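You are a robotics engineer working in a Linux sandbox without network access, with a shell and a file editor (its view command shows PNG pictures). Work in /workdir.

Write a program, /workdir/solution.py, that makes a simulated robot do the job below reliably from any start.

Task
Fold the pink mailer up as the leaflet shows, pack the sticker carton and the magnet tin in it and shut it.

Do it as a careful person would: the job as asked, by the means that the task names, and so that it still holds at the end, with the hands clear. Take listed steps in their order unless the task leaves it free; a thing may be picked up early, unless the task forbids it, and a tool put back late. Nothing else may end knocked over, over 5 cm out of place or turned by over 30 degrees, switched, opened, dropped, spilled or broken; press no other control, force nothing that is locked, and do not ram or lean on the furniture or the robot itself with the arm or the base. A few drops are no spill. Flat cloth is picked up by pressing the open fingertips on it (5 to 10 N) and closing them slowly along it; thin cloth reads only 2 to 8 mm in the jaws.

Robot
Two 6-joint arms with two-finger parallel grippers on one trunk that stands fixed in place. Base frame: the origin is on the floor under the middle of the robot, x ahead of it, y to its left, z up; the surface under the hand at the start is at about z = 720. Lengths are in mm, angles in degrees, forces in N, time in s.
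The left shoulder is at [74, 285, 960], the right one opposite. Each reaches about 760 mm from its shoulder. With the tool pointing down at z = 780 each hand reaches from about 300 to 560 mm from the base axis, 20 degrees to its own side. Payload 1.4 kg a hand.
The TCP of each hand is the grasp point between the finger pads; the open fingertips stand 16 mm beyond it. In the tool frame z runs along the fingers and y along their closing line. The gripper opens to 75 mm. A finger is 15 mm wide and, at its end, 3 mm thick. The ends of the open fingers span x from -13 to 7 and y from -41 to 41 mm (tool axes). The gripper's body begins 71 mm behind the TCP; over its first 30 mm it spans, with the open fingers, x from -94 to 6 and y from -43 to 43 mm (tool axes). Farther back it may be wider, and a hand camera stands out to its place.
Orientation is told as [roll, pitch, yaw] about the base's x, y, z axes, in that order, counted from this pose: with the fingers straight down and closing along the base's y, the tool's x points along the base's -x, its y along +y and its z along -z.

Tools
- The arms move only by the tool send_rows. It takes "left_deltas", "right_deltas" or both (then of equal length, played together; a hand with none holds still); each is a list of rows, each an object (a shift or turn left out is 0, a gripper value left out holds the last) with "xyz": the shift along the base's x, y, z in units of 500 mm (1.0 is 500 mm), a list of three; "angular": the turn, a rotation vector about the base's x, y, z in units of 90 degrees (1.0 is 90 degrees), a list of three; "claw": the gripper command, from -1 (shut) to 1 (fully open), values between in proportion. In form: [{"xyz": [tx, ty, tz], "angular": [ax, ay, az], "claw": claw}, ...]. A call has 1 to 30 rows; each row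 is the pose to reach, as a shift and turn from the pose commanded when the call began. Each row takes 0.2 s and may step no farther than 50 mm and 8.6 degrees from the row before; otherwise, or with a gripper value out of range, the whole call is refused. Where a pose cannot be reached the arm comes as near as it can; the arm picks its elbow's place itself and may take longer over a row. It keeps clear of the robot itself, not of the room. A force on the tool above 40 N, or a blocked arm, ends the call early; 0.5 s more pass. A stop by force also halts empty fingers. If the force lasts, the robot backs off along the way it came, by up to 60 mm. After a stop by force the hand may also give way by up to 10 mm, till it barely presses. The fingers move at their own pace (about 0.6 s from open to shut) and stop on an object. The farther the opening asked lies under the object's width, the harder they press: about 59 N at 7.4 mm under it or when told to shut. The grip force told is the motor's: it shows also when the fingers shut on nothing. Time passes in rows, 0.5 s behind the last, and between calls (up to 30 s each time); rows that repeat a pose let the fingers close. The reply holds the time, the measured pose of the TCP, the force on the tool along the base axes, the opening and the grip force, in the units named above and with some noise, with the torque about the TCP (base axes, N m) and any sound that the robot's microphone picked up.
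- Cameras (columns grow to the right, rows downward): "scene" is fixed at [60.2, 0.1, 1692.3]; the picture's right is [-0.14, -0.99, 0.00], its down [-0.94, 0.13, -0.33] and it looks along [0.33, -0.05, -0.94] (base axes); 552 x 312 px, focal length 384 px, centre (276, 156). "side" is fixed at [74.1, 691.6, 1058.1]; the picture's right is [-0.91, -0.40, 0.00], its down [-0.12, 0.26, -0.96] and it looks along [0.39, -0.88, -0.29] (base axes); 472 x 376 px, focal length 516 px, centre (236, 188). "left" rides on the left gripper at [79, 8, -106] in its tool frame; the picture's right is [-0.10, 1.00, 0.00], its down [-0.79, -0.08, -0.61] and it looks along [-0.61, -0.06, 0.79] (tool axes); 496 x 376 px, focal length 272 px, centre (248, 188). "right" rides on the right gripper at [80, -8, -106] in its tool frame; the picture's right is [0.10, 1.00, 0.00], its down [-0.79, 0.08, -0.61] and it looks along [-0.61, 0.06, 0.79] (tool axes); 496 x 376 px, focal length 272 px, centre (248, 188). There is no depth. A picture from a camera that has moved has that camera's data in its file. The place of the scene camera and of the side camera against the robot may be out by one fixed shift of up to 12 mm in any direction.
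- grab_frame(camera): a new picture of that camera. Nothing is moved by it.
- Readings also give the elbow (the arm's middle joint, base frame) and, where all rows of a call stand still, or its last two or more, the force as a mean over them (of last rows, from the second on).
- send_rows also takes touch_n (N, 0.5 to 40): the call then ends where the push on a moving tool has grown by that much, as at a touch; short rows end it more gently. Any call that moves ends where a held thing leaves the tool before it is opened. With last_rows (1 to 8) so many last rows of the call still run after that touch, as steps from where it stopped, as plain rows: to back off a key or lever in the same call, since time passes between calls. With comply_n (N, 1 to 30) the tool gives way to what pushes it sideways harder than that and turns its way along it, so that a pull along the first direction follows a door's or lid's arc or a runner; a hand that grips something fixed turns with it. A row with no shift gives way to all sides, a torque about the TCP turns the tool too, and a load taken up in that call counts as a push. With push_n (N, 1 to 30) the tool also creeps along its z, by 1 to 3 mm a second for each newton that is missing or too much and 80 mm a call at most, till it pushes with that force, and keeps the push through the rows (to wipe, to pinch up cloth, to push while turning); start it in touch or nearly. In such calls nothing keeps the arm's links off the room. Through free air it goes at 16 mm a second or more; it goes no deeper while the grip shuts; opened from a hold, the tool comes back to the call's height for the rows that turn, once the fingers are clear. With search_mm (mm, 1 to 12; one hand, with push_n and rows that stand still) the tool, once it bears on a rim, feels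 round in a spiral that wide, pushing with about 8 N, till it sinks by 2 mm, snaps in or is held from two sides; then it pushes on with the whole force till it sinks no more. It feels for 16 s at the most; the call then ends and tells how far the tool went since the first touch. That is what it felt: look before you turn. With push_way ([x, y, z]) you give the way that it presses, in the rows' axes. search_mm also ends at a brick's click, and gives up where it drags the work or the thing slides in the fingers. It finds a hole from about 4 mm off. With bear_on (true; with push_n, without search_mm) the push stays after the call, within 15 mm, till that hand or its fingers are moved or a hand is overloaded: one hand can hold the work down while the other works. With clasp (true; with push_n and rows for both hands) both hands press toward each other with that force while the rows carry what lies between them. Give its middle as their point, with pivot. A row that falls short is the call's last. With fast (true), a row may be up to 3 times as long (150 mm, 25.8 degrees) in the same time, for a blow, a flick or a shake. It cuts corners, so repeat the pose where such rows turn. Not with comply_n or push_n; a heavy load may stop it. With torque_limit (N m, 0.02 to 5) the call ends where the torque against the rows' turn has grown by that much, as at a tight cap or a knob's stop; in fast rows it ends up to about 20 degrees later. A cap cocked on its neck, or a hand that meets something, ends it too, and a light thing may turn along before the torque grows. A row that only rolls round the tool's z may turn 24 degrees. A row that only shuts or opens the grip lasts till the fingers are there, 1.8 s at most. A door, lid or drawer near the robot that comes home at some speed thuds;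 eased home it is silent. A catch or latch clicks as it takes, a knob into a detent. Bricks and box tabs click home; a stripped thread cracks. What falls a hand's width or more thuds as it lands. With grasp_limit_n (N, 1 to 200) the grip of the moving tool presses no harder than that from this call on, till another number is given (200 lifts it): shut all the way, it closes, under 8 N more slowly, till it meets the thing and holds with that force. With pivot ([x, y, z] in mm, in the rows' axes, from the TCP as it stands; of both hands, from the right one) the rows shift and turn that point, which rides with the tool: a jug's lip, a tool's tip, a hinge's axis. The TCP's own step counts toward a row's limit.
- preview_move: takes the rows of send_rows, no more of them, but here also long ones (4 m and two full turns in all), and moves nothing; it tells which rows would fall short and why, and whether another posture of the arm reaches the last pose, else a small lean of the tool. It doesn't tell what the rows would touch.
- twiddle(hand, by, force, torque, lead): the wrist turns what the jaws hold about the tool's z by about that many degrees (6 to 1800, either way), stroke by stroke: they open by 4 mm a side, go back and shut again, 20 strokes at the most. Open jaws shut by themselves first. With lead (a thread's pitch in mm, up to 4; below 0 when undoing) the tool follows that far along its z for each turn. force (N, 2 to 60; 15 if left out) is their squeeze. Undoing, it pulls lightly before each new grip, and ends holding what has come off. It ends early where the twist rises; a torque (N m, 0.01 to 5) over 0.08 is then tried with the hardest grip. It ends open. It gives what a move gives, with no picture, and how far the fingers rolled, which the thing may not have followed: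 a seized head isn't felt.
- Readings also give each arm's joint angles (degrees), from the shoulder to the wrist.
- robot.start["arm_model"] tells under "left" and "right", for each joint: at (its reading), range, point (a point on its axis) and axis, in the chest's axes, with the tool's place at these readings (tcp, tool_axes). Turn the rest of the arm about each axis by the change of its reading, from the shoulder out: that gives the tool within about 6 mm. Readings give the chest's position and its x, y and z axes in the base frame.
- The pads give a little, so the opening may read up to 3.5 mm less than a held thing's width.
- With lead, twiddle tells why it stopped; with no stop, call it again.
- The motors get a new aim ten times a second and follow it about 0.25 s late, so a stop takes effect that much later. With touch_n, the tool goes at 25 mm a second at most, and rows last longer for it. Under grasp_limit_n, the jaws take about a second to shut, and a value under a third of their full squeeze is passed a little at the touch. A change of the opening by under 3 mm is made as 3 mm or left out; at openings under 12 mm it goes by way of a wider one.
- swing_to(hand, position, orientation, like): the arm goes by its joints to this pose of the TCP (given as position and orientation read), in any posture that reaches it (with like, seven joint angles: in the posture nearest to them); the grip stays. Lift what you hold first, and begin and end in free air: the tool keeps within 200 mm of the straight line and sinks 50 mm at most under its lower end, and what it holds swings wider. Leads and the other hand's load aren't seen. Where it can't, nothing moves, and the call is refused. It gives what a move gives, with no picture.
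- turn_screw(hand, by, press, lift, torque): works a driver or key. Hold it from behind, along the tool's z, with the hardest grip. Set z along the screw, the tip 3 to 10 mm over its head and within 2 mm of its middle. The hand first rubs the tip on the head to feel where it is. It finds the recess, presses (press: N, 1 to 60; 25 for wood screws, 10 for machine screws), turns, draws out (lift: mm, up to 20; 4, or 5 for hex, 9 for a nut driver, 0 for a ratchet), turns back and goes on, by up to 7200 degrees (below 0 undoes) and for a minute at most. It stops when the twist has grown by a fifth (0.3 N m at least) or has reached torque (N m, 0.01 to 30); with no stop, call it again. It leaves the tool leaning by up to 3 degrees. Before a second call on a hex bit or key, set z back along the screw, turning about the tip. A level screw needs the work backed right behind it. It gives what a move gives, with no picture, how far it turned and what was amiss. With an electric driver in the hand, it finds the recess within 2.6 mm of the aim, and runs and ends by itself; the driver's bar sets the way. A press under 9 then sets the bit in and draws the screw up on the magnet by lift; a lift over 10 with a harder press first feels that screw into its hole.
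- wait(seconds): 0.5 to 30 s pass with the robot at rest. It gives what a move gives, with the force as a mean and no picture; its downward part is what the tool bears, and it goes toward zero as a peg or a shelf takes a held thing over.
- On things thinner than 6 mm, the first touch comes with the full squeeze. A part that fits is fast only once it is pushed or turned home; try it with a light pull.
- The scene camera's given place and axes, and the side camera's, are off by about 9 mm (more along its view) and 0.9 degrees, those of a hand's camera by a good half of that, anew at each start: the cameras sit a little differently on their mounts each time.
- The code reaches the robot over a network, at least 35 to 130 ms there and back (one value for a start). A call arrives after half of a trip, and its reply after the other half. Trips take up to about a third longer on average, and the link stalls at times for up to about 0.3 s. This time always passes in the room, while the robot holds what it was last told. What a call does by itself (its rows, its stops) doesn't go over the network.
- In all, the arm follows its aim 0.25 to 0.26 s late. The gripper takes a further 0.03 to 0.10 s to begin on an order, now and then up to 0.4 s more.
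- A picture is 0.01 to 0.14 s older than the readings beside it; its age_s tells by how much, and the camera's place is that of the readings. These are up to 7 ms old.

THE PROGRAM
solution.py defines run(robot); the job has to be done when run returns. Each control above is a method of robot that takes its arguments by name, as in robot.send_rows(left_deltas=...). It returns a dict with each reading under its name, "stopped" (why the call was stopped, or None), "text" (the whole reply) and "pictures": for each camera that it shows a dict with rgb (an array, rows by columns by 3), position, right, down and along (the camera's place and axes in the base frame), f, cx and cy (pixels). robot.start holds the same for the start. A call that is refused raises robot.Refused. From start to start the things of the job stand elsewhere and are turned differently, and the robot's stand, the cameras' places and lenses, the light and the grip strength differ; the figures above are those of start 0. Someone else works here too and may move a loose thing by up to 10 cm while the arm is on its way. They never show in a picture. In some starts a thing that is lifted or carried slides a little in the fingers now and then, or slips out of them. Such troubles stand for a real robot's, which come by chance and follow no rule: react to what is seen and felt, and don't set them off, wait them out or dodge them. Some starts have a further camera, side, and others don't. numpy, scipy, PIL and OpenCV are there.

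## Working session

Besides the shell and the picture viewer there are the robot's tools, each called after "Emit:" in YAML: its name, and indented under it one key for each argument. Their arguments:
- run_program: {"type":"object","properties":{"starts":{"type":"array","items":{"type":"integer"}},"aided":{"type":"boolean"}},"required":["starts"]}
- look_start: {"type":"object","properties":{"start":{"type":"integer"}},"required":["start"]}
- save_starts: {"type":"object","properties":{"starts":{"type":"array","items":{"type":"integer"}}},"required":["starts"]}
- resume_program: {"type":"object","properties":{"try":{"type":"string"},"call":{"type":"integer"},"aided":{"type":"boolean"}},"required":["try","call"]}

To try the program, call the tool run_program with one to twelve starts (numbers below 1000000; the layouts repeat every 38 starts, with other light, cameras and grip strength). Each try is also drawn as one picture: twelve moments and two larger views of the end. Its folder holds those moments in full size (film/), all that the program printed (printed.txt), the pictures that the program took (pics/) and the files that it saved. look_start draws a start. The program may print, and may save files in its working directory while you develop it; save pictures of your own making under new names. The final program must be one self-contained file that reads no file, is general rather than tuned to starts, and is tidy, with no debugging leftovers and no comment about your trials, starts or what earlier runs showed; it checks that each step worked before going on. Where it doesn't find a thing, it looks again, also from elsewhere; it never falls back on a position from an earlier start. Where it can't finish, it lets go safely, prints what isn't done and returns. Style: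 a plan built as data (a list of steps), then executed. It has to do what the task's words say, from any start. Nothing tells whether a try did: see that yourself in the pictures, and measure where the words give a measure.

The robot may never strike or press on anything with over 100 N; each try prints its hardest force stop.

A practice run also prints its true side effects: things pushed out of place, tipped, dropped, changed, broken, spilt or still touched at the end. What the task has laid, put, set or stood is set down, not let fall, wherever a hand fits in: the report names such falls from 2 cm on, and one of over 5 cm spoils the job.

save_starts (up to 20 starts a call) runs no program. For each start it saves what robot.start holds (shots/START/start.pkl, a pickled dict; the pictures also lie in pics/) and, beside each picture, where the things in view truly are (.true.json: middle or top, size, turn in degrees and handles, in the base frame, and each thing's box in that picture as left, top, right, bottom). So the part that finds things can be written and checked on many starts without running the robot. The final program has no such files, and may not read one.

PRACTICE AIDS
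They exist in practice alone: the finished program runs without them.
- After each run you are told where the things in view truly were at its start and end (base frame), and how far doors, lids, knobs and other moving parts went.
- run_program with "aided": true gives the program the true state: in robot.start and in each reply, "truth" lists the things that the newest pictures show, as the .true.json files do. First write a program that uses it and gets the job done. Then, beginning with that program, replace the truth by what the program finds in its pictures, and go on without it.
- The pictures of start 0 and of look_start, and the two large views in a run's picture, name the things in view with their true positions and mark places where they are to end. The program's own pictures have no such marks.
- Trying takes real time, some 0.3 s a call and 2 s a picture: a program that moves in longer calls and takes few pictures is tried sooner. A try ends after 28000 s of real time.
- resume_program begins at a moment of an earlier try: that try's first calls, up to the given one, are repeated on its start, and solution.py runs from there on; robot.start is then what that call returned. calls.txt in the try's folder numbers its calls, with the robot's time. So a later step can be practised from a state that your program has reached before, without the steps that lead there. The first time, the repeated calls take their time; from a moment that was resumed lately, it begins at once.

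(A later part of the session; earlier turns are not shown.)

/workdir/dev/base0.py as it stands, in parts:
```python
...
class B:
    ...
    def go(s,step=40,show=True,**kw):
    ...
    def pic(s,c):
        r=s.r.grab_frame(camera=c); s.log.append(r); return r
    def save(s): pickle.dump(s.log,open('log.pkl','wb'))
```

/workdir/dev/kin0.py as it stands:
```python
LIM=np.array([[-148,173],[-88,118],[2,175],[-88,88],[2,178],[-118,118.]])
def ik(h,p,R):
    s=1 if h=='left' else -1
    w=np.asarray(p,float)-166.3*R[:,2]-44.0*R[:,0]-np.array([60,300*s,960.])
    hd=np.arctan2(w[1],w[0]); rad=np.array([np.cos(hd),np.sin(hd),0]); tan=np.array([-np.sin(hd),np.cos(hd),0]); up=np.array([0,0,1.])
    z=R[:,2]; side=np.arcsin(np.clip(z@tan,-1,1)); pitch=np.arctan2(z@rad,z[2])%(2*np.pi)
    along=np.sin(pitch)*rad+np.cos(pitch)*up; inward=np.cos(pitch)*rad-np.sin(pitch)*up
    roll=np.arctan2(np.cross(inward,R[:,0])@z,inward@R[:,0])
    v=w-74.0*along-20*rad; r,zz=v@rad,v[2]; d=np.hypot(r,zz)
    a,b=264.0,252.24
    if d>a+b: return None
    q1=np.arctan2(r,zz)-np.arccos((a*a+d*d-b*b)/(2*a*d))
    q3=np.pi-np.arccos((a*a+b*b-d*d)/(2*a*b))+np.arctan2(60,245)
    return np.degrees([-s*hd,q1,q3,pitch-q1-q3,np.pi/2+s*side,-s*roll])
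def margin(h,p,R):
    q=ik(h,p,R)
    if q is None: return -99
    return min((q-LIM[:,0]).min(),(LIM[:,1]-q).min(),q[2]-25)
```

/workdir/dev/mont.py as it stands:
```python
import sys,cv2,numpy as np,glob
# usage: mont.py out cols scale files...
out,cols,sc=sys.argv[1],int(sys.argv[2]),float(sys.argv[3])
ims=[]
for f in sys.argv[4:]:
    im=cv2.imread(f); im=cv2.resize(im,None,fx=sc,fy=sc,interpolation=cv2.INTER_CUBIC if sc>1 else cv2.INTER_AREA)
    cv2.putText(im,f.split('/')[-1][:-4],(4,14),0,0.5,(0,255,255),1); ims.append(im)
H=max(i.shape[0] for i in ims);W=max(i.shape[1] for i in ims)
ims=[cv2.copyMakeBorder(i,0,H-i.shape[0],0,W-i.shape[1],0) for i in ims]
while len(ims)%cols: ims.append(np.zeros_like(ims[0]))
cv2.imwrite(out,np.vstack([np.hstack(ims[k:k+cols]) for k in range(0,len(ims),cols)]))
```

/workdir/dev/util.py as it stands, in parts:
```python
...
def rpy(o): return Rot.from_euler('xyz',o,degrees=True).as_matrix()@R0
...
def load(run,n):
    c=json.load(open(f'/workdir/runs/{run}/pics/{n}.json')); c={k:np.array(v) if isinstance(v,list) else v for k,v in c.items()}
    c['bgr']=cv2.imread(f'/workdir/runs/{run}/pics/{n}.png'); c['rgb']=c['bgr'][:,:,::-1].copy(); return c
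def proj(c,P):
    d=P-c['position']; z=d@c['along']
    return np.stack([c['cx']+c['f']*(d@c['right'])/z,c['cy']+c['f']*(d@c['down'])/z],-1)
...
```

View /workdir/v/m.png

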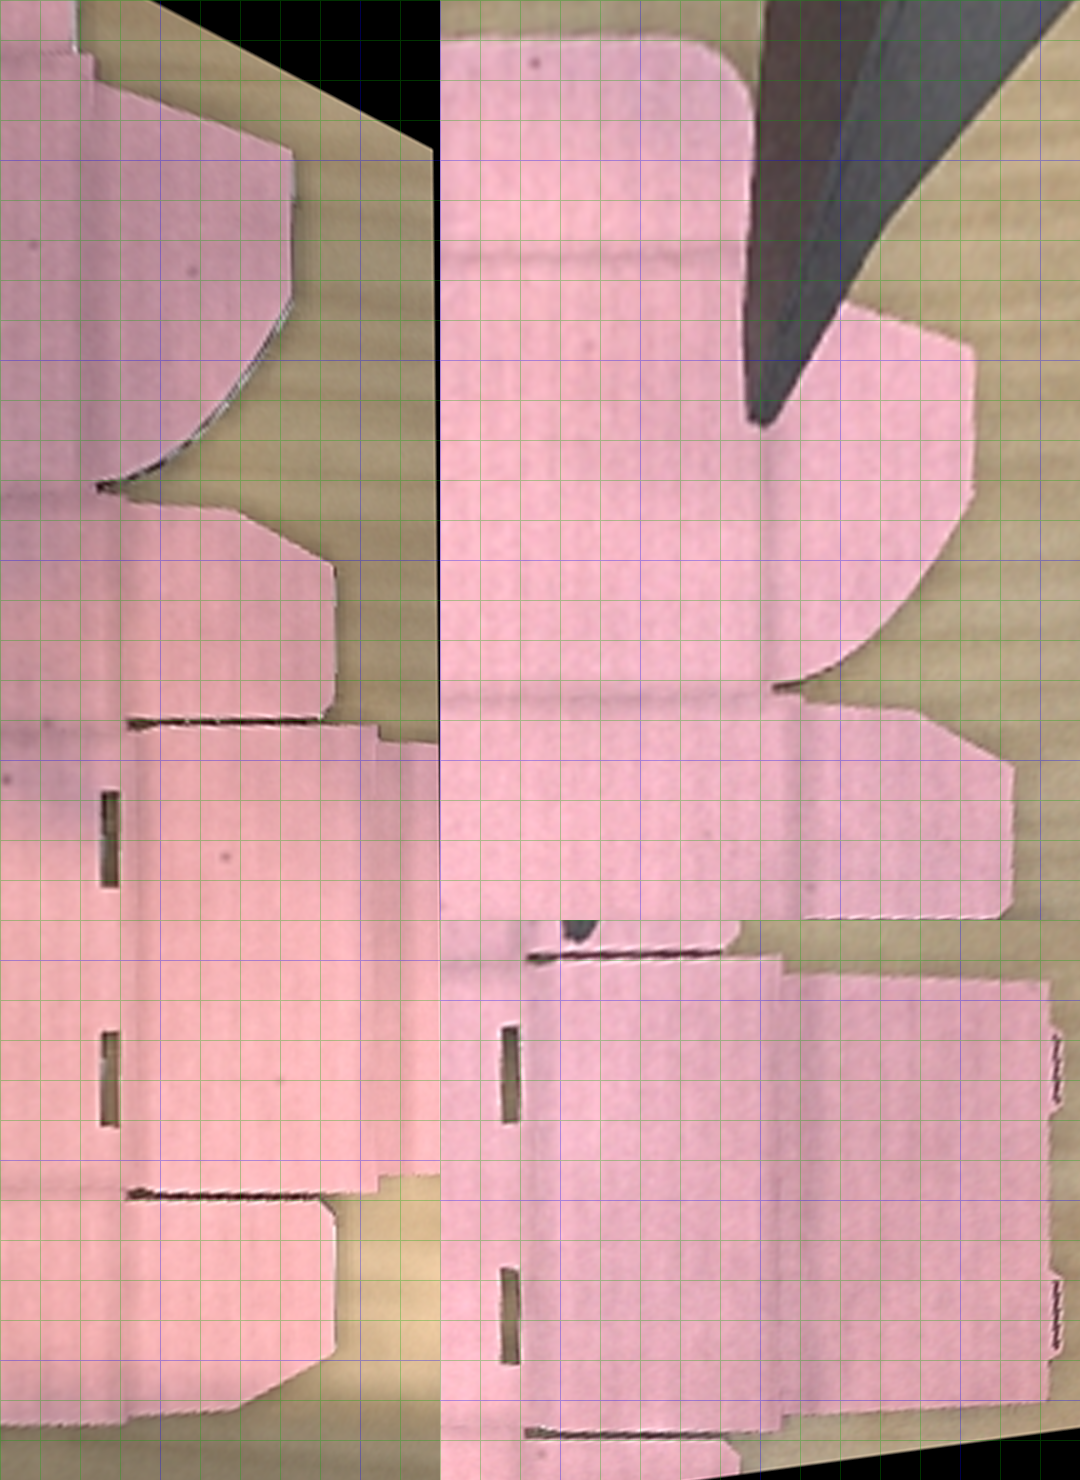

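```bash
cd /workdir; cat > /tmp/t.py <<'E'
import sys; sys.path.insert(0,'/workdir/dev')
from util import *
ims=[]
for s in range(0,38,3):
    d=pickle.load(open(f'shots/{s}/start.pkl','rb'))
    for h in('left','right'):
        c=d['pictures'][h]; p=np.array(d[h+'_position']); R=rpy(d[h+'_orientation'])
        print(s,h,np.round(R.T@(c['position']-p),1),np.round(R.T@c['right'],3),np.round(R.T@c['along'],3),c['f'])
        im=c['rgb'][:,:,::-1].copy()
        for y in(-37.5,37.5):
            for x in (6,-5):
                q=proj(c,p+R@[x,y,16]); cv2.circle(im,(int(q[0]),int(q[1])),2,(0,255,0),-1)
        ims.append(im[110:230,130:380])
cv2.imwrite('v/m.png',np.vstack([np.hstack(ims[k:k+6]) for k in range(0,24,6)]))
E
python3 /tmp/t.py
```

```text
0 left [  79.1    8.2 -106.5] [-0.097  0.995  0.001] [-0.609 -0.061  0.791] 272.2
0 right [  80.4   -8.1 -106. ] [0.097 0.995 0.002] [-0.61   0.058  0.79 ] 272.2
3 left [  80.     8.  -106.4] [-0.099  0.995 -0.   ] [-0.61 -0.06  0.79] 272.2
3 right [  78.6   -8.2 -106.5] [0.096 0.995 0.   ] [-0.61   0.059  0.79 ] 272.2
6 left [  80.1    8.7 -106.5] [-0.098  0.995 -0.001] [-0.609 -0.059  0.791] 272.2
6 right [  79.1   -8.1 -105.9] [ 0.097  0.995 -0.002] [-0.609  0.061  0.791] 272.2
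9 left [  79.8    7.1 -106.8] [-0.098  0.995  0.   ] [-0.608 -0.06   0.791] 272.2
9 right [  79.1   -6.7 -106.3] [0.097 0.995 0.001] [-0.61   0.059  0.79 ] 272.2
12 left [  79.1    7.1 -106.3] [-0.096  0.995  0.   ] [-0.61  -0.059  0.79 ] 272.2
12 right [  80.6   -7.2 -106.2] [0.098 0.995 0.001] [-0.611  0.059  0.789] 272.2
15 left [  80.     7.9 -106.4] [-0.097  0.995 -0.   ] [-0.609 -0.059  0.791] 272.2
15 right [  79.1   -7.7 -106.1] [ 0.098  0.995 -0.002] [-0.61   0.062  0.79 ] 272.2
18 left [  80.1    8.  -106.6] [-0.098  0.995  0.001] [-0.61  -0.061  0.79 ] 272.2
18 right [  78.8   -7.8 -106.6] [0.097 0.995 0.001] [-0.609  0.058  0.791] 272.2
21 left [  79.7    7.4 -106.6] [-0.098  0.995  0.001] [-0.608 -0.061  0.791] 272.2
21 right [  78.8   -7.2 -106.2] [0.096 0.995 0.001] [-0.61   0.058  0.791] 272.2
24 left [  79.2    7.2 -106.4] [-0.098  0.995 -0.002] [-0.608 -0.058  0.792] 272.2
24 right [  79.7   -7.  -106.4] [ 0.096  0.995 -0.002] [-0.609  0.06   0.791] 272.2
27 left [  79.     7.4 -106.2] [-0.097  0.995  0.   ] [-0.61 -0.06  0.79] 272.2
27 right [  80.5   -7.1 -106.1] [0.098 0.995 0.001] [-0.611  0.059  0.789] 272.2
30 left [  80.     7.1 -106.4] [-0.097  0.995 -0.001] [-0.61  -0.058  0.79 ] 272.2
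30 right [  79.2   -7.1 -106.1] [ 0.097  0.995 -0.001] [-0.61   0.061  0.79 ] 272.2
33 left [  79.7    8.4 -106.4] [-0.098  0.995 -0.002] [-0.609 -0.059  0.791] 272.2
33 right [  79.2   -8.5 -106.1] [ 0.098  0.995 -0.002] [-0.609  0.061  0.791] 272.2
36 left [  79.8    7.3 -106.7] [-0.098  0.995  0.002] [-0.609 -0.061  0.791] 272.2
36 right [  79.3   -7.2 -106.3] [0.097 0.995 0.001] [-0.61   0.059  0.79 ] 272.2
```

View /workdir/v/m.png

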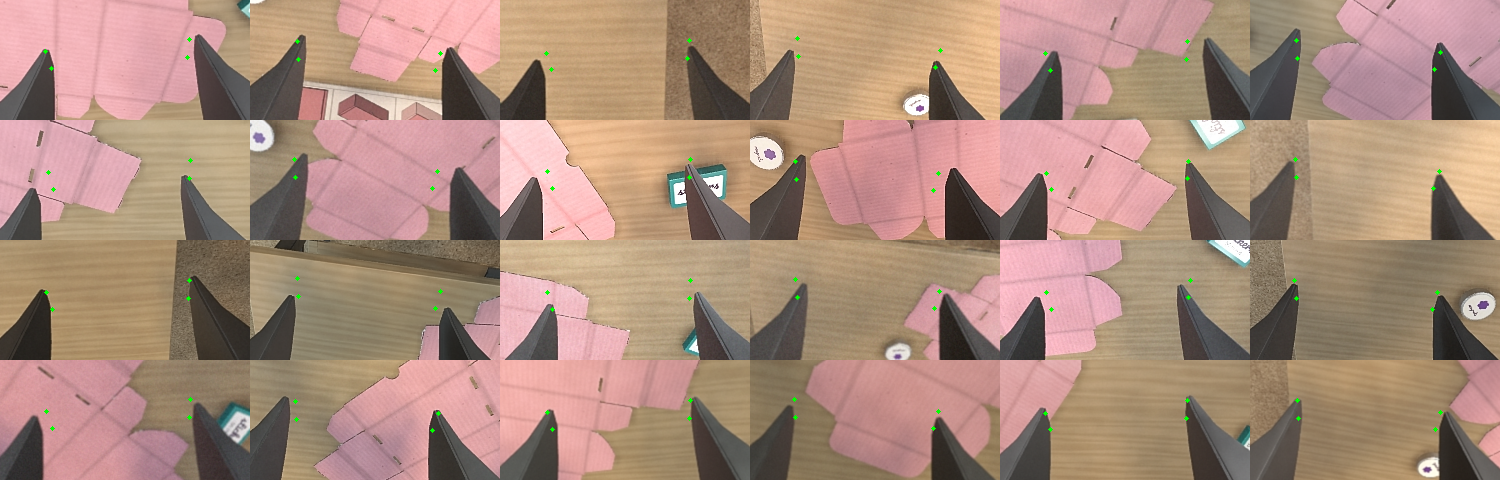

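```bash
mkdir -p /workdir/src && cd /workdir
cat > src/10_geometry.py <<'E'
import cv2
import numpy as np
from scipy.optimize import least_squares
from scipy.spatial.transform import Rotation

# ---------------------------------------------------------------- frames

TABLE_Z = 720.0
UP = np.array([0.0, 0.0, 1.0])
TOOL_DOWN = np.diag([-1.0, 1.0, -1.0])
HANDS = ("left", "right")


def unit(v):
    v = np.asarray(v, float)
    return v / np.linalg.norm(v)


def turn(axis, degrees):
    return Rotation.from_rotvec(unit(axis) * np.radians(degrees)).as_matrix()


def frame(rotation=None, position=(0, 0, 0)):
    result = np.eye(4)
    if rotation is not None:
        result[:3, :3] = rotation
    result[:3, 3] = position
    return result


def inverse(f):
    return frame(f[:3, :3].T, -f[:3, :3].T @ f[:3, 3])


def apply(f, points):
    return np.asarray(points, float) @ f[:3, :3].T + f[:3, 3]


def twist(x):
    """The frame given by a rotation vector in degrees and a shift."""
    return frame(cv2.Rodrigues(np.radians(np.asarray(x[:3], float)))[0], x[3:6])


def turn_about(point, axis, degrees):
    rotation = turn(axis, degrees)
    return frame(rotation, point - rotation @ np.asarray(point, float))


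def on_table(x, y, yaw):
    return frame(turn(UP, yaw), (x, y, TABLE_Z))


def yaw_of(f):
    return np.degrees(np.arctan2(f[1, 0], f[0, 0]))


def wrap(degrees):
    return (degrees + 180.0) % 360.0 - 180.0


# ---------------------------------------------------------------- the mailer
# The mailer's frame lies on the table under the middle of its floor, with x
# along its long side and y toward the lid. Outlines are those of the flat blank.

CARD = 2.6
FLOOR_X, FLOOR_Y, WALL = 93.1, 56.5, 59.2
EAR_X, EAR_END = 89.9, 142.2
TOP_X, INNER_X, INNER_END = 152.3, 159.2, 217.0
LID_Y, TUCK_Y, TUCK_END = 115.7, 225.3, 278.0
WING_X, WING_END = 82.0, 131.7
SLOT_X, SLOT_Y = (84.3, 88.7), (18.0, 42.0)


def mirrored(points, sx=1, sy=1):
    return [(sx * x, sy * y) for x, y in points]


def both_halves(points):
    return points + mirrored(points, sx=-1)[::-1]


def mailer_panels():
    """name: (parent, a point of the hinge, the way from the hinge into the panel, outline)."""
    notch = [(10 * np.sin(a), -LID_Y + 10 * np.cos(a)) for a in np.radians([90, 68, 45, 22, 1])]
    corner = [(58.5 + 19 * np.cos(a), TUCK_END - 19 + 19 * np.sin(a)) for a in np.radians([0, 22, 45, 68, 90])]
    panels = {
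        "floor": (None, None, None, both_halves([(FLOOR_X, -FLOOR_Y), (FLOOR_X, FLOOR_Y)])),
        "front": ("floor", (0, -FLOOR_Y), (0, -1), both_halves([(EAR_X, -FLOOR_Y), (EAR_X, -LID_Y)] + notch)),
        "back": ("floor", (0, FLOOR_Y), (0, 1), both_halves([(EAR_X, FLOOR_Y), (EAR_X, LID_Y)])),
        "lid": ("back", (0, LID_Y), (0, 1), both_halves([(WING_X, LID_Y), (WING_X, TUCK_Y)])),
        "tuck": ("lid", (0, TUCK_Y), (0, 1), both_halves([(77.5, TUCK_Y)] + corner)),
    }
    ear = [(EAR_X, 59.8), (138.5, 60.6), (EAR_END, 64.5), (EAR_END, 97.8), (117.3, 111.8), (EAR_X, 113.8)]
    wing = [(WING_X, 117.8), (94, 120.7), (104, 127.2), (113.8, 136.6), (123.7, 151), (WING_END, 164),
            (WING_END, 200.8), (WING_X, 218.3)]
    for s, side in ((-1, "left"), (1, "right")):
        def strip(x0, y0, x1, y1):
            return mirrored([(x0, -y0), (x1, -y1), (x1, y1), (x0, y0)], s)
        panels[side + " outer"] = ("floor", (s * FLOOR_X, 0), (s, 0), strip(FLOOR_X, 58, TOP_X, 58))
        panels[side + " top"] = (side + " outer", (s * TOP_X, 0), (s, 0), strip(TOP_X, 54.8, INNER_X, 54.6))
        panels[side + " inner"] = (side + " top", (s * INNER_X, 0), (s, 0), strip(INNER_X, 54.6, INNER_END, 51.8))
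        panels[side + " front ear"] = ("front", (s * EAR_X, 0), (s, 0), mirrored(ear, s, -1))
        panels[side + " back ear"] = ("back", (s * EAR_X, 0), (s, 0), mirrored(ear, s))
        panels[side + " wing"] = ("lid", (s * WING_X, 0), (s, 0), mirrored(wing, s))
    return panels


PANELS = mailer_panels()
SLOTS = [mirrored([(SLOT_X[0], SLOT_Y[0]), (SLOT_X[1], SLOT_Y[0]), (SLOT_X[1], SLOT_Y[1]), (SLOT_X[0], SLOT_Y[1])],
                  sx, sy) for sx in (-1, 1) for sy in (-1, 1)]


def panel_frames(angles):
    """Where each panel of the flat blank goes when the creases stand at these angles."""
    frames = {}
    for name, (parent, hinge, way, _) in PANELS.items():
        if parent is None:
            frames[name] = np.eye(4)
        elif angles.get(name):
            frames[name] = frames[parent] @ turn_about((*hinge, CARD / 2), (way[1], -way[0], 0), angles[name])
        else:
            frames[name] = frames[parent]
    return frames
E
cat > src/20_vision.py <<'E'

# ---------------------------------------------------------------- pictures

MAP_SCALE, MAP_ORIGIN = 4.0, np.array([-240.0, -140.0])


def panel_map():
    """A picture of the flat blank that holds each panel's number, from 1."""
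    numbers = np.zeros((int(440 * MAP_SCALE), int(480 * MAP_SCALE)), np.uint8)
    outlines = [(n, panel[3]) for n, panel in enumerate(PANELS.values(), 1)] + [(0, slot) for slot in SLOTS]
    for number, outline in outlines:
        cv2.fillPoly(numbers, [np.round((outline - MAP_ORIGIN) * MAP_SCALE).astype(np.int32)], number)
    return numbers


PANEL_MAP = panel_map()


def panel_at(xy):
    cells = np.round((xy - MAP_ORIGIN) * MAP_SCALE)
    cells = np.clip(np.nan_to_num(cells), 0, np.array(PANEL_MAP.shape[::-1]) - 1).astype(int)
    return PANEL_MAP[cells[..., 1], cells[..., 0]]


def cut_edges(spacing=3.0):
    """Points on the blank's cut edges: panel number, place and outward normal."""
    rows = []
    outlines = [(n, panel[3]) for n, panel in enumerate(PANELS.values(), 1)] + [(1, slot) for slot in SLOTS]
    for number, outline in outlines:
        corners = np.array(outline, float)
        for a, b in zip(corners, np.roll(corners, -1, 0)):
            count = int(round(np.linalg.norm(b - a) / spacing))
            for point in a + (b - a) * (np.arange(count)[:, None] + 0.5) / max(count, 1):
                for normal in (unit([a[1] - b[1], b[0] - a[0]]) * sign for sign in (1, -1)):
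                    if panel_at(point - 0.8 * normal) == number and panel_at(point + 0.8 * normal) == 0:
                        rows.append((number, *point, *normal))
    rows = np.array(rows)
    return rows[:, 0].astype(int), rows[:, 1:3], rows[:, 3:5]


EDGE_PANEL, EDGE_POINT, EDGE_NORMAL = cut_edges()


class Picture:
    """A picture with its camera, whose frame has x to the right, y down and z along the view."""

    def __init__(self, shot):
        self.rgb = np.asarray(shot["rgb"], np.float32)
        axes = np.column_stack([shot["right"], shot["down"], shot["along"]])
        self.camera = frame(Rotation.from_matrix(axes).as_matrix(), shot["position"])
        self.focal, self.centre = shot["f"], np.array([shot["cx"], shot["cy"]]) - 0.5
        self.pink = self.rgb @ np.float32([1, -2, 1])
        self.pinkness = cv2.GaussianBlur(self.pink, (0, 0), 1) / (cv2.GaussianBlur(self.rgb.sum(2), (0, 0), 1) + 60)
        self.free = np.ones(self.pink.shape, np.float32)

    def project(self, points, camera=None):
        local = apply(inverse(self.camera if camera is None else camera), points)
        return self.centre + self.focal * local[..., :2] / np.maximum(local[..., 2:], 1.0)

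    def ray(self, pixel):
        offset = (np.asarray(pixel, float) - self.centre) / self.focal
        return np.concatenate([offset, np.ones_like(offset[..., :1])], -1) @ self.camera[:3, :3].T

    def on_level(self, pixel, z):
        ray = self.ray(pixel)
        return self.camera[:3, 3] + ray * (z - self.camera[2, 3]) / ray[..., 2:]


def sample(image, pixels):
    pixels = np.clip(pixels, -50, 5000).astype(np.float32)
    if pixels.ndim == 2:
        return sample(image, pixels[:, None])[:, 0]
    return cv2.remap(image, pixels[..., 0], pixels[..., 1], cv2.INTER_LINEAR, borderValue=0)


def pink_level(picture):
    """The pinkness that parts the mailer from everything else."""
    values = picture.pinkness[picture.free > 0]
    return 0.6 * np.percentile(values, 98.5) + 0.4 * np.percentile(values, 35)


def search_blank(picture, middle, reach, yaws, cell=4.0):
    """The flat blank's best place near a middle: (frame, share of its visible part that is pink, share visible)."""
    half = int(310 / cell)
    size = half + int(reach / cell)
    span = np.arange(-size, size + 1) * cell
    x, y = np.meshgrid(middle[0] + span, middle[1] + span)
    pixels = picture.project(np.stack([x, y, np.full_like(x, TABLE_Z + CARD)], -1))
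    pinkness, brightness = sample(picture.pinkness, pixels), sample(picture.rgb, pixels).sum(2)
    pink = (pinkness > pink_level(picture)) & (sample(picture.free, pixels) > 0.9)
    tinted = sample(picture.rgb, pixels) @ np.float32([1, 0, -1]) > 0.07 * brightness
    bare = ~pink & tinted & (sample(picture.free, pixels) > 0.9)
    evidence = pink.astype(np.float32) - bare.astype(np.float32)
    grid = np.stack(np.meshgrid(*[np.arange(-half, half + 1) * cell] * 2), -1)
    best = None
    for yaw in yaws:
        shape = (panel_at(grid @ turn(UP, yaw)[:2, :2]) > 0).astype(np.float32)
        pattern = 1.5 * shape - 0.5 * cv2.dilate(shape, np.ones((9, 9)))
        _, score, _, (column, row) = cv2.minMaxLoc(cv2.matchTemplate(evidence, pattern, cv2.TM_CCORR))
        if best is None or score > best[0]:
            best = (score, yaw, column, row, shape)
    _, yaw, column, row, shape = best
    window = np.s_[row:row + 2 * half + 1, column:column + 2 * half + 1]
    on_pink, on_bare = (shape * pink[window]).sum(), (shape * bare[window]).sum()
    place = on_table(middle[0] + span[column + half], middle[1] + span[row + half], yaw)
    return place, on_pink / (on_pink + on_bare + 1), on_pink / shape.sum()


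def find_steps(picture, pixels, normals, radius):
    """Along each normal, how far off the pink ends and how sharply (0 where it can't be seen)."""
    steps = np.arange(-radius - 2.5, radius + 3, 0.5)
    lines = pixels[:, None] + steps[None, :, None] * normals[:, None]
    profile = sample(picture.pink, lines)
    along = normals[:, None, ::-1] * [1, -1]
    profile = (profile + sample(picture.pink, lines + along) + sample(picture.pink, lines - along)) / 3
    kernel = np.float32([[0.5, 1, 1, 0.7, 0, -0.7, -1, -1, -0.5]]) / 3.2
    drop = cv2.filter2D(profile, -1, kernel)
    drop[cv2.erode(sample(picture.free, lines), np.ones((1, 9))) < 0.99] = 0
    weighted = drop * (1 - 0.3 * (steps / (radius + 2.5)) ** 2)
    peak = np.argmax(weighted[:, 4:-4], 1) + 4
    a, b, c = (drop[np.arange(len(peak)), peak + k] for k in (-1, 0, 1))
    offset = steps[peak] + 0.25 * np.clip((a - c) / np.minimum(a - 2 * b + c, -1e-3), -2, 2)
    return offset, np.where((b >= a) & (b >= c) & (a > 0) & (c > 0), b, 0)


def fit_flat(picture, place, radii=(12, 8, 5, 3, 2), slack=(4.0, 20.0), planar=False):
    """Fits the flat blank's outline, starting at a place: (frame, edge points that fit, their share)."""
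    points = np.column_stack([EDGE_POINT, np.full(len(EDGE_POINT), CARD)])
    beyond = points + np.column_stack([EDGE_NORMAL, np.zeros(len(points))])
    spread = np.repeat(slack, 3) * ([1e-3, 1e-3, 1, 1, 1, 1e-3] if planar else 1)
    x = np.zeros(6)

    def pixels_at(x, where):
        return picture.project(apply(place @ twist(x * spread), where))

    for radius in radii:
        pixels = pixels_at(x, points)
        tangents = pixels_at(x, points + np.cross(UP, beyond - points)) - pixels
        normals = tangents[:, ::-1] * [1, -1] / (np.linalg.norm(tangents, axis=1, keepdims=True) + 1e-9)
        normals *= np.sign(((pixels_at(x, beyond) - pixels) * normals).sum(1))[:, None]
        offset, strength = find_steps(picture, pixels, normals, radius)
        good = strength > max(8.0, 0.4 * np.percentile(strength, 95))
        if good.sum() < 20:
            return place, 0, 0.0
        found = pixels[good] + offset[good, None] * normals[good]

        def misfit(x):
            return np.concatenate([((pixels_at(x, points[good]) - found) * normals[good]).sum(1), 0.5 * x])

        result = least_squares(misfit, x, loss="cauchy", f_scale=max(0.7, radius / 4), max_nfev=12)
        x = result.x
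    fitting = int((np.abs(result.fun[:-6]) < 1.0).sum())
    return place @ twist(x * spread), fitting, fitting / max(1, (sample(picture.free, pixels) > 0.99).sum())
E
cat src/10_geometry.py src/20_vision.py > /tmp/t.py; cat >> /tmp/t.py <<'E'
import pickle,json,glob,time
for s in range(38):
    d=pickle.load(open(f'shots/{s}/start.pkl','rb'))
    T={t['name']:t for t in json.load(open(f'shots/{s}/pics/000_scene.true.json'))['things']}
    m=T['pink mailer']
    t0=time.time()
    p=Picture(d['pictures']['scene'])
    f,a,b=search_blank(p,(400,-50),330,np.arange(0,360,5),cell=6)
    g,n,sh=fit_flat(p,f,radii=(5,3,2),planar=True)
    print(s,np.round(g[:2,3]-m['centre'][:2],1),round(wrap(yaw_of(g)-m['yaw']),1),round(a,2),round(b,2),n,round(sh,2),round(pink_level(p),3),round(time.time()-t0,2))
E
python3 /tmp/t.py
```

```text
0 [-14.2  16.4] 0.9 0.91 0.65 232 0.3 0.071 0.11
1 [-14.9  -6. ] 0.4 0.98 0.97 431 0.55 0.07 0.09
2 [-7.8 -5. ] 1.0 0.94 0.94 548 0.7 0.069 0.09
3 [11.9 21.4] 0.4 0.97 0.97 511 0.66 0.064 0.09
4 [-3.3 -8.8] 0.2 0.97 0.97 562 0.72 0.049 0.08
5 [-17.2  -7.7] -0.1 0.98 0.98 518 0.66 0.061 0.09
6 [-6.4  8.5] 0.0 1.0 0.99 477 0.61 0.058 0.09
7 [-0.7 23.6] -0.2 0.97 0.97 539 0.69 0.059 0.09
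8 [5.3 5.8] -0.4 0.99 0.93 386 0.5 0.05 0.09
9 [ 6.6 20.3] 0.1 0.97 0.81 402 0.52 0.06 0.08
10 [ 11.7 -27. ] 0.3 0.98 0.98 475 0.61 0.061 0.08
11 [18.6 17.6] 0.3 0.99 0.95 236 0.3 0.046 0.09
12 [-14.1   9.4] 0.0 0.95 0.83 488 0.63 0.074 0.09
13 [7.6 6.9] 0.7 0.98 0.97 199 0.26 0.051 0.09
14 [16.6 -7.3] 0.5 0.98 0.95 318 0.41 0.059 0.09
15 [-1.7  8. ] 0.3 0.97 0.93 495 0.64 0.068 0.08
16 [-8.8 17.7] 0.8 0.98 0.7 357 0.46 0.059 0.08
17 [ 16.1 -11.6] 0.4 0.98 0.98 470 0.6 0.065 0.1
18 [ 5.2 15.8] -1.8 0.98 0.98 575 0.74 0.052 0.08
19 [ 16.9 -21.7] 0.3 0.97 0.97 548 0.7 0.048 0.08
20 [ -0.7 -15.1] -0.7 0.94 0.94 382 0.49 0.055 0.08
21 [ 0.6 14.5] -0.2 0.97 0.97 553 0.71 0.055 0.08
22 [20.6 14.1] 0.4 0.98 0.72 328 0.42 0.039 0.09
23 [ 8.6 19.1] -0.9 1.0 0.77 308 0.4 0.05 0.08
24 [16.9  3. ] -0.1 0.98 0.97 328 0.42 0.061 0.09
25 [-12.2  -1.5] 0.2 0.99 0.95 477 0.61 0.033 0.09
26 [7.5 2.2] 0.4 0.98 0.79 406 0.52 0.062 0.08
27 [-1.2  7.2] 0.0 0.98 0.98 464 0.6 0.069 0.09
28 [13.8 -5.2] -0.4 0.98 0.98 515 0.66 0.057 0.08
29 [  2.4 -16.6] -1.2 0.98 0.98 519 0.67 0.073 0.08
30 [ 4.9 13.3] -0.2 0.94 0.66 342 0.44 0.047 0.08
31 [ 16.2 -24.1] 0.3 0.98 0.94 225 0.29 0.065 0.09
32 [  6.  -11.9] 0.5 0.95 0.71 410 0.53 0.058 0.08
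33 [-6.6  4.2] 0.5 0.9 0.81 467 0.6 0.067 0.1
34 [  6.4 -27.2] 0.1 0.99 0.99 364 0.47 0.063 0.09
35 [4. 3.] 0.7 0.98 0.97 442 0.57 0.05 0.09
36 [-14.3  12.3] 0.4 0.9 0.67 441 0.57 0.069 0.08
37 [ 10.9 -17.7] -0.5 0.96 0.72 225 0.29 0.068 0.08
```

```bash
cd /workdir; cat > dev/e3.py <<'E'
def run(robot):
    b=B(robot); rng=np.random.default_rng(1)
    c=np.array([t['centre'] for t in robot.start['truth'] if t['name']=='pink mailer'][0])
    park={'left':([300,400,950],[0,0,0]),'right':([300,-400,950],[0,0,0])}
    b.go(**park,show=False)
    for h in('left','right'):
        s=1 if h=='left' else -1; n=0
        while n<28:
            z=np.array([rng.uniform(-.2,.7),-s*rng.uniform(-.3,.9),-1]); z/=np.linalg.norm(z)
            a=np.radians(rng.uniform(0,360)); x=np.array([np.cos(a),np.sin(a),0]); x-=z*(x@z); x/=np.linalg.norm(x)
            R=np.column_stack([x,np.cross(z,x),z]); look=R@np.array([-.3,0,.95])
            p=c+[rng.uniform(-20,120),rng.uniform(-80,80),0]-look*rng.uniform(200,300)+R@[-80,0,106]
            if p[2]<790 or p[0]<290 or margin(h,p,R)<12 or (p+R@[100,0,-106])[2]<800: continue
            p0,Rc=b.cmd[h]; rv=Rot.from_matrix(R@Rc.T).as_rotvec()
            if np.linalg.norm(rv)>1.5 or min(margin(h,p0+(p-p0)*t,Rot.from_rotvec(rv*t).as_matrix()@Rc) for t in np.linspace(0,1,12))<6: continue
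            r=b.go(**{h:(p,R)},show=False); r['cmd']=b.cmd[h]; r['hand']=h
            b.pic(h); n+=1
        b.go(**{h:park[h]},show=False)
    b.save()
E
cat dev/base0.py dev/kin0.py dev/e3.py > solution.py
```

```text
(no output)
```

Emit:
run_program:
  starts: [24,4]
  aided: true

```text
start 24: the program ran to its end; ended at 126 s after 115 calls; force stops 0; side effects: none; picture: runs/005_start24/film.png
truly, at the start (base frame, mm): pink mailer middle [320.0, -9.0, 721.0], turned -87.0 degrees; sticker carton middle [391.0, 304.0, 728.0], turned 54.0 degrees; pink mailer inside top [324.0, -9.0, 723.0], turned -87.0 degrees; magnet tin middle [417.0, -287.0, 728.0], turned 41.0 degrees; pink mailer left outer wall middle [314.0, 114.0, 721.0], turned to -0.0 degrees (shut 90.0, open 0.0); pink mailer left wall top middle [312.0, 147.0, 721.0], turned to 0.0 degrees (shut 90.0, open 0.0); pink mailer left inner wall middle [310.0, 179.0, 721.0], turned to 0.0 degrees (shut 90.0, open 0.0); pink mailer left back ear middle [399.0, 110.0, 721.0], turned to 0.0 degrees (shut 90.0, open 0.0); pink mailer left front ear middle [230.0, 101.0, 721.0], turned to -0.0 degrees (shut 90.0, open 0.0); pink mailer back wall middle [406.0, -5.0, 721.0], turned to -0.0 degrees (shut 90.0, open 0.0); pink mailer front wall middle [235.0, -14.0, 721.0], turned to 0.0 degrees (shut 90.0, open 0.0); pink mailer left lid wing middle [486.0, 103.0, 721.0], turned to 0.0 degrees (shut 90.0, open 0.0); pink mailer lid middle [490.0, 0.0, 721.0], turned to -0.0 degrees (shut 90.0, open 0.0); pink mailer right outer wall middle [327.0, -132.0, 721.0], turned to -0.0 degrees (shut 90.0, open 0.0); pink mailer right back ear middle [411.0, -119.0, 721.0], turned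 to 0.0 degrees (shut 90.0, open 0.0); pink mailer right front ear middle [242.0, -128.0, 721.0], turned to -0.0 degrees (shut 90.0, open 0.0)
truly, at the end (base frame, mm): pink mailer middle [320.0, -9.0, 721.0], turned -87.0 degrees; sticker carton middle [391.0, 304.0, 728.0], turned 54.0 degrees; pink mailer inside top [324.0, -9.0, 723.0], turned -87.0 degrees; magnet tin middle [417.0, -287.0, 728.0], turned 41.0 degrees; pink mailer right inner wall middle [330.0, -197.0, 721.0], turned to 0.0 degrees (shut 90.0, open 0.0); pink mailer left inner wall middle [310.0, 179.0, 721.0], turned to 0.0 degrees (shut 90.0, open 0.0); pink mailer right wall top middle [328.0, -165.0, 721.0], turned to 0.0 degrees (shut 90.0, open 0.0); pink mailer left wall top middle [312.0, 147.0, 721.0], turned to 0.0 degrees (shut 90.0, open 0.0); pink mailer right outer wall middle [327.0, -132.0, 721.0], turned to -0.0 degrees (shut 90.0, open 0.0); pink mailer right front ear middle [242.0, -128.0, 721.0], turned to -0.0 degrees (shut 90.0, open 0.0); pink mailer left outer wall middle [314.0, 114.0, 721.0], turned to -0.0 degrees (shut 90.0, open 0.0); pink mailer right back ear middle [411.0, -119.0, 721.0], turned to 0.0 degrees (shut 90.0, open 0.0); pink mailer left back ear middle [399.0, 110.0, 721.0], turned to 0.0 degrees (shut 90.0, open 0.0); pink mailer left front ear middle [230.0, 101.0, 721.0], turned to -0.0 degrees (shut 90.0, open 0.0); pink mailer left lid wing middle [486.0, 103.0, 721.0], turned to 0.0 degrees (shut 90.0, open 0.0); pink mailer right lid wing middle [497.0, -104.0, 721.0], turned to 0.0 degrees (shut 90.0, open 0.0)
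truly, parts that move: pink mailer left outer wall turns from 90 (shut) to 0 (open) degrees: -0 at the start, -0 to -0 on the way, -0 at the end; pink mailer left wall top turns from 90 (shut) to 0 (open) degrees: 0 at the start, 0 to 0 on the way, 0 at the end; pink mailer left inner wall turns from 90 (shut) to 0 (open) degrees: 0 at the start, 0 to 0 on the way, 0 at the end; pink mailer left back ear turns from 90 (shut) to 0 (open) degrees: 0 at the start, 0 to 0 on the way, 0 at the end; pink mailer left front ear turns from 90 (shut) to 0 (open) degrees: -0 at the start, -0 to -0 on the way, -0 at the end; pink mailer back wall turns from 90 (shut) to 0 (open) degrees: -0 at the start, -0 to -0 on the way, -0 at the end; pink mailer front wall turns from 90 (shut) to 0 (open) degrees: 0 at the start, 0 to 0 on the way, 0 at the end; pink mailer left lid wing turns from 90 (shut) to 0 (open) degrees: 0 at the start, 0 to 0 on the way, 0 at the end

start 4: the program ran to its end; ended at 115 s after 115 calls; force stops 0; side effects: none; picture: runs/005_start4/film.png
truly, at the start (base frame, mm): pink mailer middle [465.0, -100.0, 721.0], turned -89.0 degrees; sticker carton middle [568.0, 277.0, 728.0], turned 136.0 degrees; pink mailer inside top [469.0, -100.0, 723.0], turned -89.0 degrees; magnet tin middle [574.0, -318.0, 728.0], turned 6.0 degrees; pink mailer right inner wall middle [469.0, -288.0, 721.0], turned to 0.0 degrees (shut 90.0, open 0.0); pink mailer right front ear middle [383.0, -217.0, 721.0], turned to -0.0 degrees (shut 90.0, open 0.0); pink mailer right wall top middle [468.0, -256.0, 721.0], turned to 0.0 degrees (shut 90.0, open 0.0); pink mailer right outer wall middle [468.0, -223.0, 721.0], turned to -0.0 degrees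 (shut 90.0, open 0.0)
truly, at the end (base frame, mm): pink mailer middle [465.0, -100.0, 721.0], turned -89.0 degrees; sticker carton middle [568.0, 277.0, 728.0], turned 136.0 degrees; pink mailer inside top [469.0, -100.0, 723.0], turned -89.0 degrees; magnet tin middle [574.0, -318.0, 728.0], turned 6.0 degrees; pink mailer right front ear middle [383.0, -217.0, 721.0], turned to -0.0 degrees (shut 90.0, open 0.0); pink mailer right inner wall middle [469.0, -288.0, 721.0], turned to 0.0 degrees (shut 90.0, open 0.0); pink mailer right wall top middle [468.0, -256.0, 721.0], turned to 0.0 degrees (shut 90.0, open 0.0); pink mailer right outer wall middle [468.0, -223.0, 721.0], turned to -0.0 degrees (shut 90.0, open 0.0); pink mailer front wall middle [379.0, -102.0, 721.0], turned to 0.0 degrees (shut 90.0, open 0.0); pink mailer right back ear middle [552.0, -213.0, 721.0], turned to 0.0 degrees (shut 90.0, open 0.0); pink mailer left inner wall middle [462.0, 88.0, 721.0], turned to 0.0 degrees (shut 90.0, open 0.0); pink mailer left wall top middle [462.0, 56.0, 721.0], turned to 0.0 degrees (shut 90.0, open 0.0)
truly, parts that move: pink mailer right inner wall turns from 90 (shut) to 0 (open) degrees: 0 at the start, 0 to 0 on the way, 0 at the end; pink mailer right front ear turns from 90 (shut) to 0 (open) degrees: -0 at the start, -0 to -0 on the way, -0 at the end; pink mailer right wall top turns from 90 (shut) to 0 (open) degrees: 0 at the start, 0 to 0 on the way, 0 at the end; pink mailer right outer wall turns from 90 (shut) to 0 (open) degrees: -0 at the start, -0 to -0 on the way, -0 at the end; pink mailer front wall turns from 90 (shut) to 0 (open) degrees: 0 at the start, 0 to 0 on the way, 0 at the end; pink mailer right back ear turns from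 90 (shut) to 0 (open) degrees: 0 at the start, 0 to 0 on the way, 0 at the end; pink mailer left inner wall turns from 90 (shut) to 0 (open) degrees: 0 at the start, 0 to 0 on the way, 0 at the end; pink mailer left wall top turns from 90 (shut) to 0 (open) degrees: 0 at the start, 0 to 0 on the way, 0 at the end
```

```bash
cd /workdir; cat >> src/20_vision.py <<'E'


# A finger's sections, from its tip back: tool z, least and most tool x, thickness.
FINGER = np.array([(16, -5, 6.5, 2.5), (-4, -22, 6.5, 5), (-24, -38, 6.5, 12), (-40, -56, 6.5, 20), (-60, -92, 6.5, 28)])
GRIPPER_BODY = np.array([(x, y, z) for x in (-94, 7) for y in (-65, 65) for z in (-60, -72)], float)


def finger_section(section, side, width):
    z, x0, x1, thick = section
    return [(x, side * (width / 2 + y), z) for x in (x0, x1) for y in (0, thick)]


def hide_gripper(picture, tool, width, margin):
    """Marks the part of a picture that a gripper covers as not free."""
    parts = [GRIPPER_BODY] + [np.array(finger_section(a, side, width) + finger_section(b, side, width))
                              for a, b in zip(FINGER, FINGER[1:]) for side in (-1, 1)]
    covered = np.zeros(picture.free.shape, np.uint8)
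    for part in parts:
        corners = np.clip(picture.project(apply(tool, part)), -2000, 2000)
        cv2.fillConvexPoly(covered, cv2.convexHull(corners.astype(np.int32)), 1)
    picture.free[cv2.dilate(covered, np.ones((2 * margin + 1,) * 2)) > 0] = 0
E
cat src/10_geometry.py src/20_vision.py > /tmp/t.py; cat >> /tmp/t.py <<'E'
import pickle,json,glob,time
def rpy(o): return Rotation.from_euler('xyz',o,degrees=True).as_matrix()@TOOL_DOWN
data={}; ims=[]
for s,box in((24,on_table(320,-9,-87.1)),(4,on_table(465,-100,-88.7))):
    L=pickle.load(open(f'runs/005_start{s}/log.pkl','rb'))
    for i,r in enumerate(L):
        if 'hand' not in r: continue
        h=r['hand']; p=Picture(L[i+1]['pictures'][h]); tool=frame(rpy(r[h+'_orientation']),r[h+'_position'])
        hide_gripper(p,tool,75,18)
        f,a,b=search_blank(p,box[:2,3],60,yaw_of(box)+np.arange(-9,10,3))
        g,n,sh=fit_flat(p,f,radii=(16,12,8,5,3,2))
        cam=box@inverse(g)@p.camera
        E=inverse(tool)@cam@inverse(p.camera)@tool
        data.setdefault((s,h),[]).append(dict(q=r[h+'_joint angles'],tool=tool,camn=p.camera,cam=cam,n=n,sh=sh,cmd=r['cmd'],F=r[h+'_ft_force'],i=i,g=g))
        if len(data[s,h])<9: print(s,h,n,round(sh,2),np.round(Rotation.from_matrix(E[:3,:3]).as_rotvec(degrees=True),1),np.round(tool[:3,:3]@E[:3,3],1),'cmderr',np.round(tool[:3,3]-r['cmd'][0],1))
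        im=(p.rgb[:,:,::-1]*(0.6+0.4*p.free[...,None])).astype(np.uint8).copy()
        for q in p.project(apply(g,np.column_stack([EDGE_POINT,np.full(len(EDGE_POINT),CARD)]))): 
            if abs(q).max()<1000: cv2.circle(im,(int(round(q[0])),int(round(q[1]))),0,(255,0,0),-1)
        ims.append(im)
pickle.dump(data,open('/tmp/cal.pkl','wb'))
for k,v in data.items(): print(k,[round(d['sh'],2) for d in v])
cv2.imwrite('v/m.png',np.vstack([np.hstack(ims[k:k+3]) for k in (0,30)]))
E
python3 /tmp/t.py
```

```text
24 left 196 0.64 [ 0.3  3.  -3.8] [ 6.5 24.3 -8. ] cmderr [1.1 1.7 0.8]
24 left 243 0.76 [-2.5  2.4 -3.3] [ 0.8 15.2  2.5] cmderr [-0.3 -0.1  0.4]
24 left 192 0.75 [-3.8 -1.9 -4.3] [-2.5  6.  -2.2] cmderr [-0.9  0.1 -0.2]
24 left 206 0.85 [-3.8 -1.5 -1.7] [ 0.9 11.2  2. ] cmderr [0.1 0.5 2.2]
24 left 244 0.81 [-4.  -1.1 -3.7] [-1.8  7.1 -9.8] cmderr [ 1.9 -0.1  0.6]
24 left 263 0.74 [-3.9  0.4 -2.7] [ 0.8 13.6  4. ] cmderr [0.2 0.4 1.3]
24 left 291 0.8 [-4.2 -0.3 -2.8] [ -3.1  10.8 -11.3] cmderr [-0.   0.  -1.5]
24 left 204 0.73 [-2.3  1.4 -4.6] [-1.5  9.4 -1.5] cmderr [-0.1 -1.2  1.2]
24 right 125 0.91 [ 0.9 -2.7  1.6] [ 1.2 -0.2 -2.4] cmderr [0.2 0.9 0.2]
24 right 261 0.8 [ 2.4 -1.   1.6] [-1.4 -2.9 -2.2] cmderr [ 0.7 -0.4 -1.8]
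24 right 28 0.1 [ -9.3 -16.5  -0.2] [ 91.7 -47.8 -96.2] cmderr [ 0.3  0.2 -1.6]
24 right 251 0.87 [ 0.5 -3.3  1.6] [-1.   1.4 -1.8] cmderr [0.2 1.4 2.7]
24 right 147 0.9 [-0.9 -3.1  1.5] [ 0.2  0.8 -0.5] cmderr [0.3 1.  2.6]
24 right 312 0.77 [ 1.9 -2.1  1.7] [-2.6  0.5 -2.5] cmderr [ 1.5  0.5 -2.1]
24 right 270 0.81 [ 1.1 -3.   1.5] [-0.6  0.8 -1.3] cmderr [-2.1  1.9 -2. ]
24 right 125 0.93 [ 0.2 -2.9  1.6] [ 1.   0.2 -0.9] cmderr [1.6 0.4 3.1]
4 left 343 0.72 [-0.5 -0.7 -3.1] [-2.4  0.4 -2.6] cmderr [-2.4  0.6  0. ]
4 left 297 0.8 [-0.6 -0.9 -3. ] [-1.8  1.5 -3. ] cmderr [ 0.8  1.6 -1.6]
4 left 354 0.72 [-0.2 -0.7 -3.1] [-1.1  0.2 -3. ] cmderr [ 0.   0.5 -3.1]
4 left 30 0.1 [  0.5   9.2 -21.8] [44.9 71.3  6.1] cmderr [-1.6  0.9  0.4]
4 left 283 0.76 [-0.8 -0.7 -3.2] [-2.6  1.5 -2.2] cmderr [-0.6  1.6 -2.1]
4 left 27 0.14 [-6.4  6.5  6.1] [ 94.2 -79.1   5.6] cmderr [ 0.4 -1.5  5. ]
4 left 233 0.76 [-0.7  0.5 -3.1] [-1.9  7.1 -6. ] cmderr [1.2 0.8 3.3]
4 left 293 0.61 [-0.5  0.4 -3. ] [-3.4  2.6 -4.4] cmderr [ 1.7 -0.2 -2.2]
4 right 38 0.14 [2.9 0.3 3. ] [64.3 66.3 -9.1] cmderr [ 0.4 -1.9  0. ]
4 right 56 0.21 [7.5 1.6 5.3] [-22.4  61.5  -9.2] cmderr [ 1.8 -1.3  0.9]
4 right 274 0.74 [ 0.8  1.1 -0.5] [-1.8  1.9 -8.8] cmderr [-1.3  0.3 -3.1]
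4 right 39 0.21 [ -2.9  30.  -11.2] [  9.7 122.1  51.2] cmderr [-0.8  0.4 -3.5]
4 right 33 0.08 [-20.9 -29.7 -25.6] [  71.4 -104.7   25.2] cmderr [ 0.9 -0.3  2.3]
4 right 256 0.72 [-1.1  1.  -0.8] [ 1.9 -1.5 -7.5] cmderr [ 2.1 -1.3 -1.4]
4 right 56 0.24 [-1.2  3.9 -3.1] [ 1.4 44.3 -4. ] cmderr [1.3 1.2 0.8]
4 right 62 0.14 [-13.3 -27.  -23.2] [  -4.4 -154.4  -65.2] cmderr [0.6 2.3 1.6]
(24, 'left') [np.float64(0.64), np.float64(0.76), np.float64(0.75), np.float64(0.85), np.float64(0.81), np.float64(0.74), np.float64(0.8), np.float64(0.73), np.float64(0.73), np.float64(0.2), np.float64(0.8), np.float64(0.78), np.float64(0.4), np.float64(0.73), np.float64(0.7), np.float64(0.69), np.float64(0.69), np.float64(0.74), np.float64(0.6), np.float64(0.8), np.float64(0.79), np.float64(0.73), np.float64(0.83), np.float64(0.21), np.float64(0.7), np.float64(0.77), np.float64(0.14), np.float64(0.79)]
(24, 'right') [np.float64(0.91), np.float64(0.8), np.float64(0.1), np.float64(0.87), np.float64(0.9), np.float64(0.77), np.float64(0.81), np.float64(0.93), np.float64(0.92), 0.0, np.float64(0.88), np.float64(0.88), np.float64(0.86), np.float64(0.78), np.float64(0.89), np.float64(0.81), np.float64(0.77), np.float64(0.32), np.float64(0.75), np.float64(0.81), np.float64(0.9), 0.0, np.float64(0.79), np.float64(0.84), np.float64(0.09), np.float64(0.78), np.float64(0.89), np.float64(0.8)]
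(4, 'left') [np.float64(0.72), np.float64(0.8), np.float64(0.72), np.float64(0.1), np.float64(0.76), np.float64(0.14), np.float64(0.76), np.float64(0.61), np.float64(0.72), np.float64(0.78), np.float64(0.72), np.float64(0.77), np.float64(0.7), np.float64(0.7), np.float64(0.1), np.float64(0.11), np.float64(0.64), np.float64(0.13), np.float64(0.77), np.float64(0.22), np.float64(0.2), np.float64(0.71), np.float64(0.19), np.float64(0.64), np.float64(0.72), np.float64(0.2), np.float64(0.17), np.float64(0.72)]
(4, 'right') [np.float64(0.14), np.float64(0.21), np.float64(0.74), np.float64(0.21), np.float64(0.08), np.float64(0.72), np.float64(0.24), np.float64(0.14), np.float64(0.12), 0.0, np.float64(0.75), np.float64(0.8), np.float64(0.14), np.float64(0.67), np.float64(0.7), np.float64(0.48), np.float64(0.77), np.float64(0.82), np.float64(0.11), np.float64(0.11), np.float64(0.67), 0.0, np.float64(0.78), np.float64(0.64), np.float64(0.86), np.float64(0.21), np.float64(0.15), np.float64(0.13)]
```

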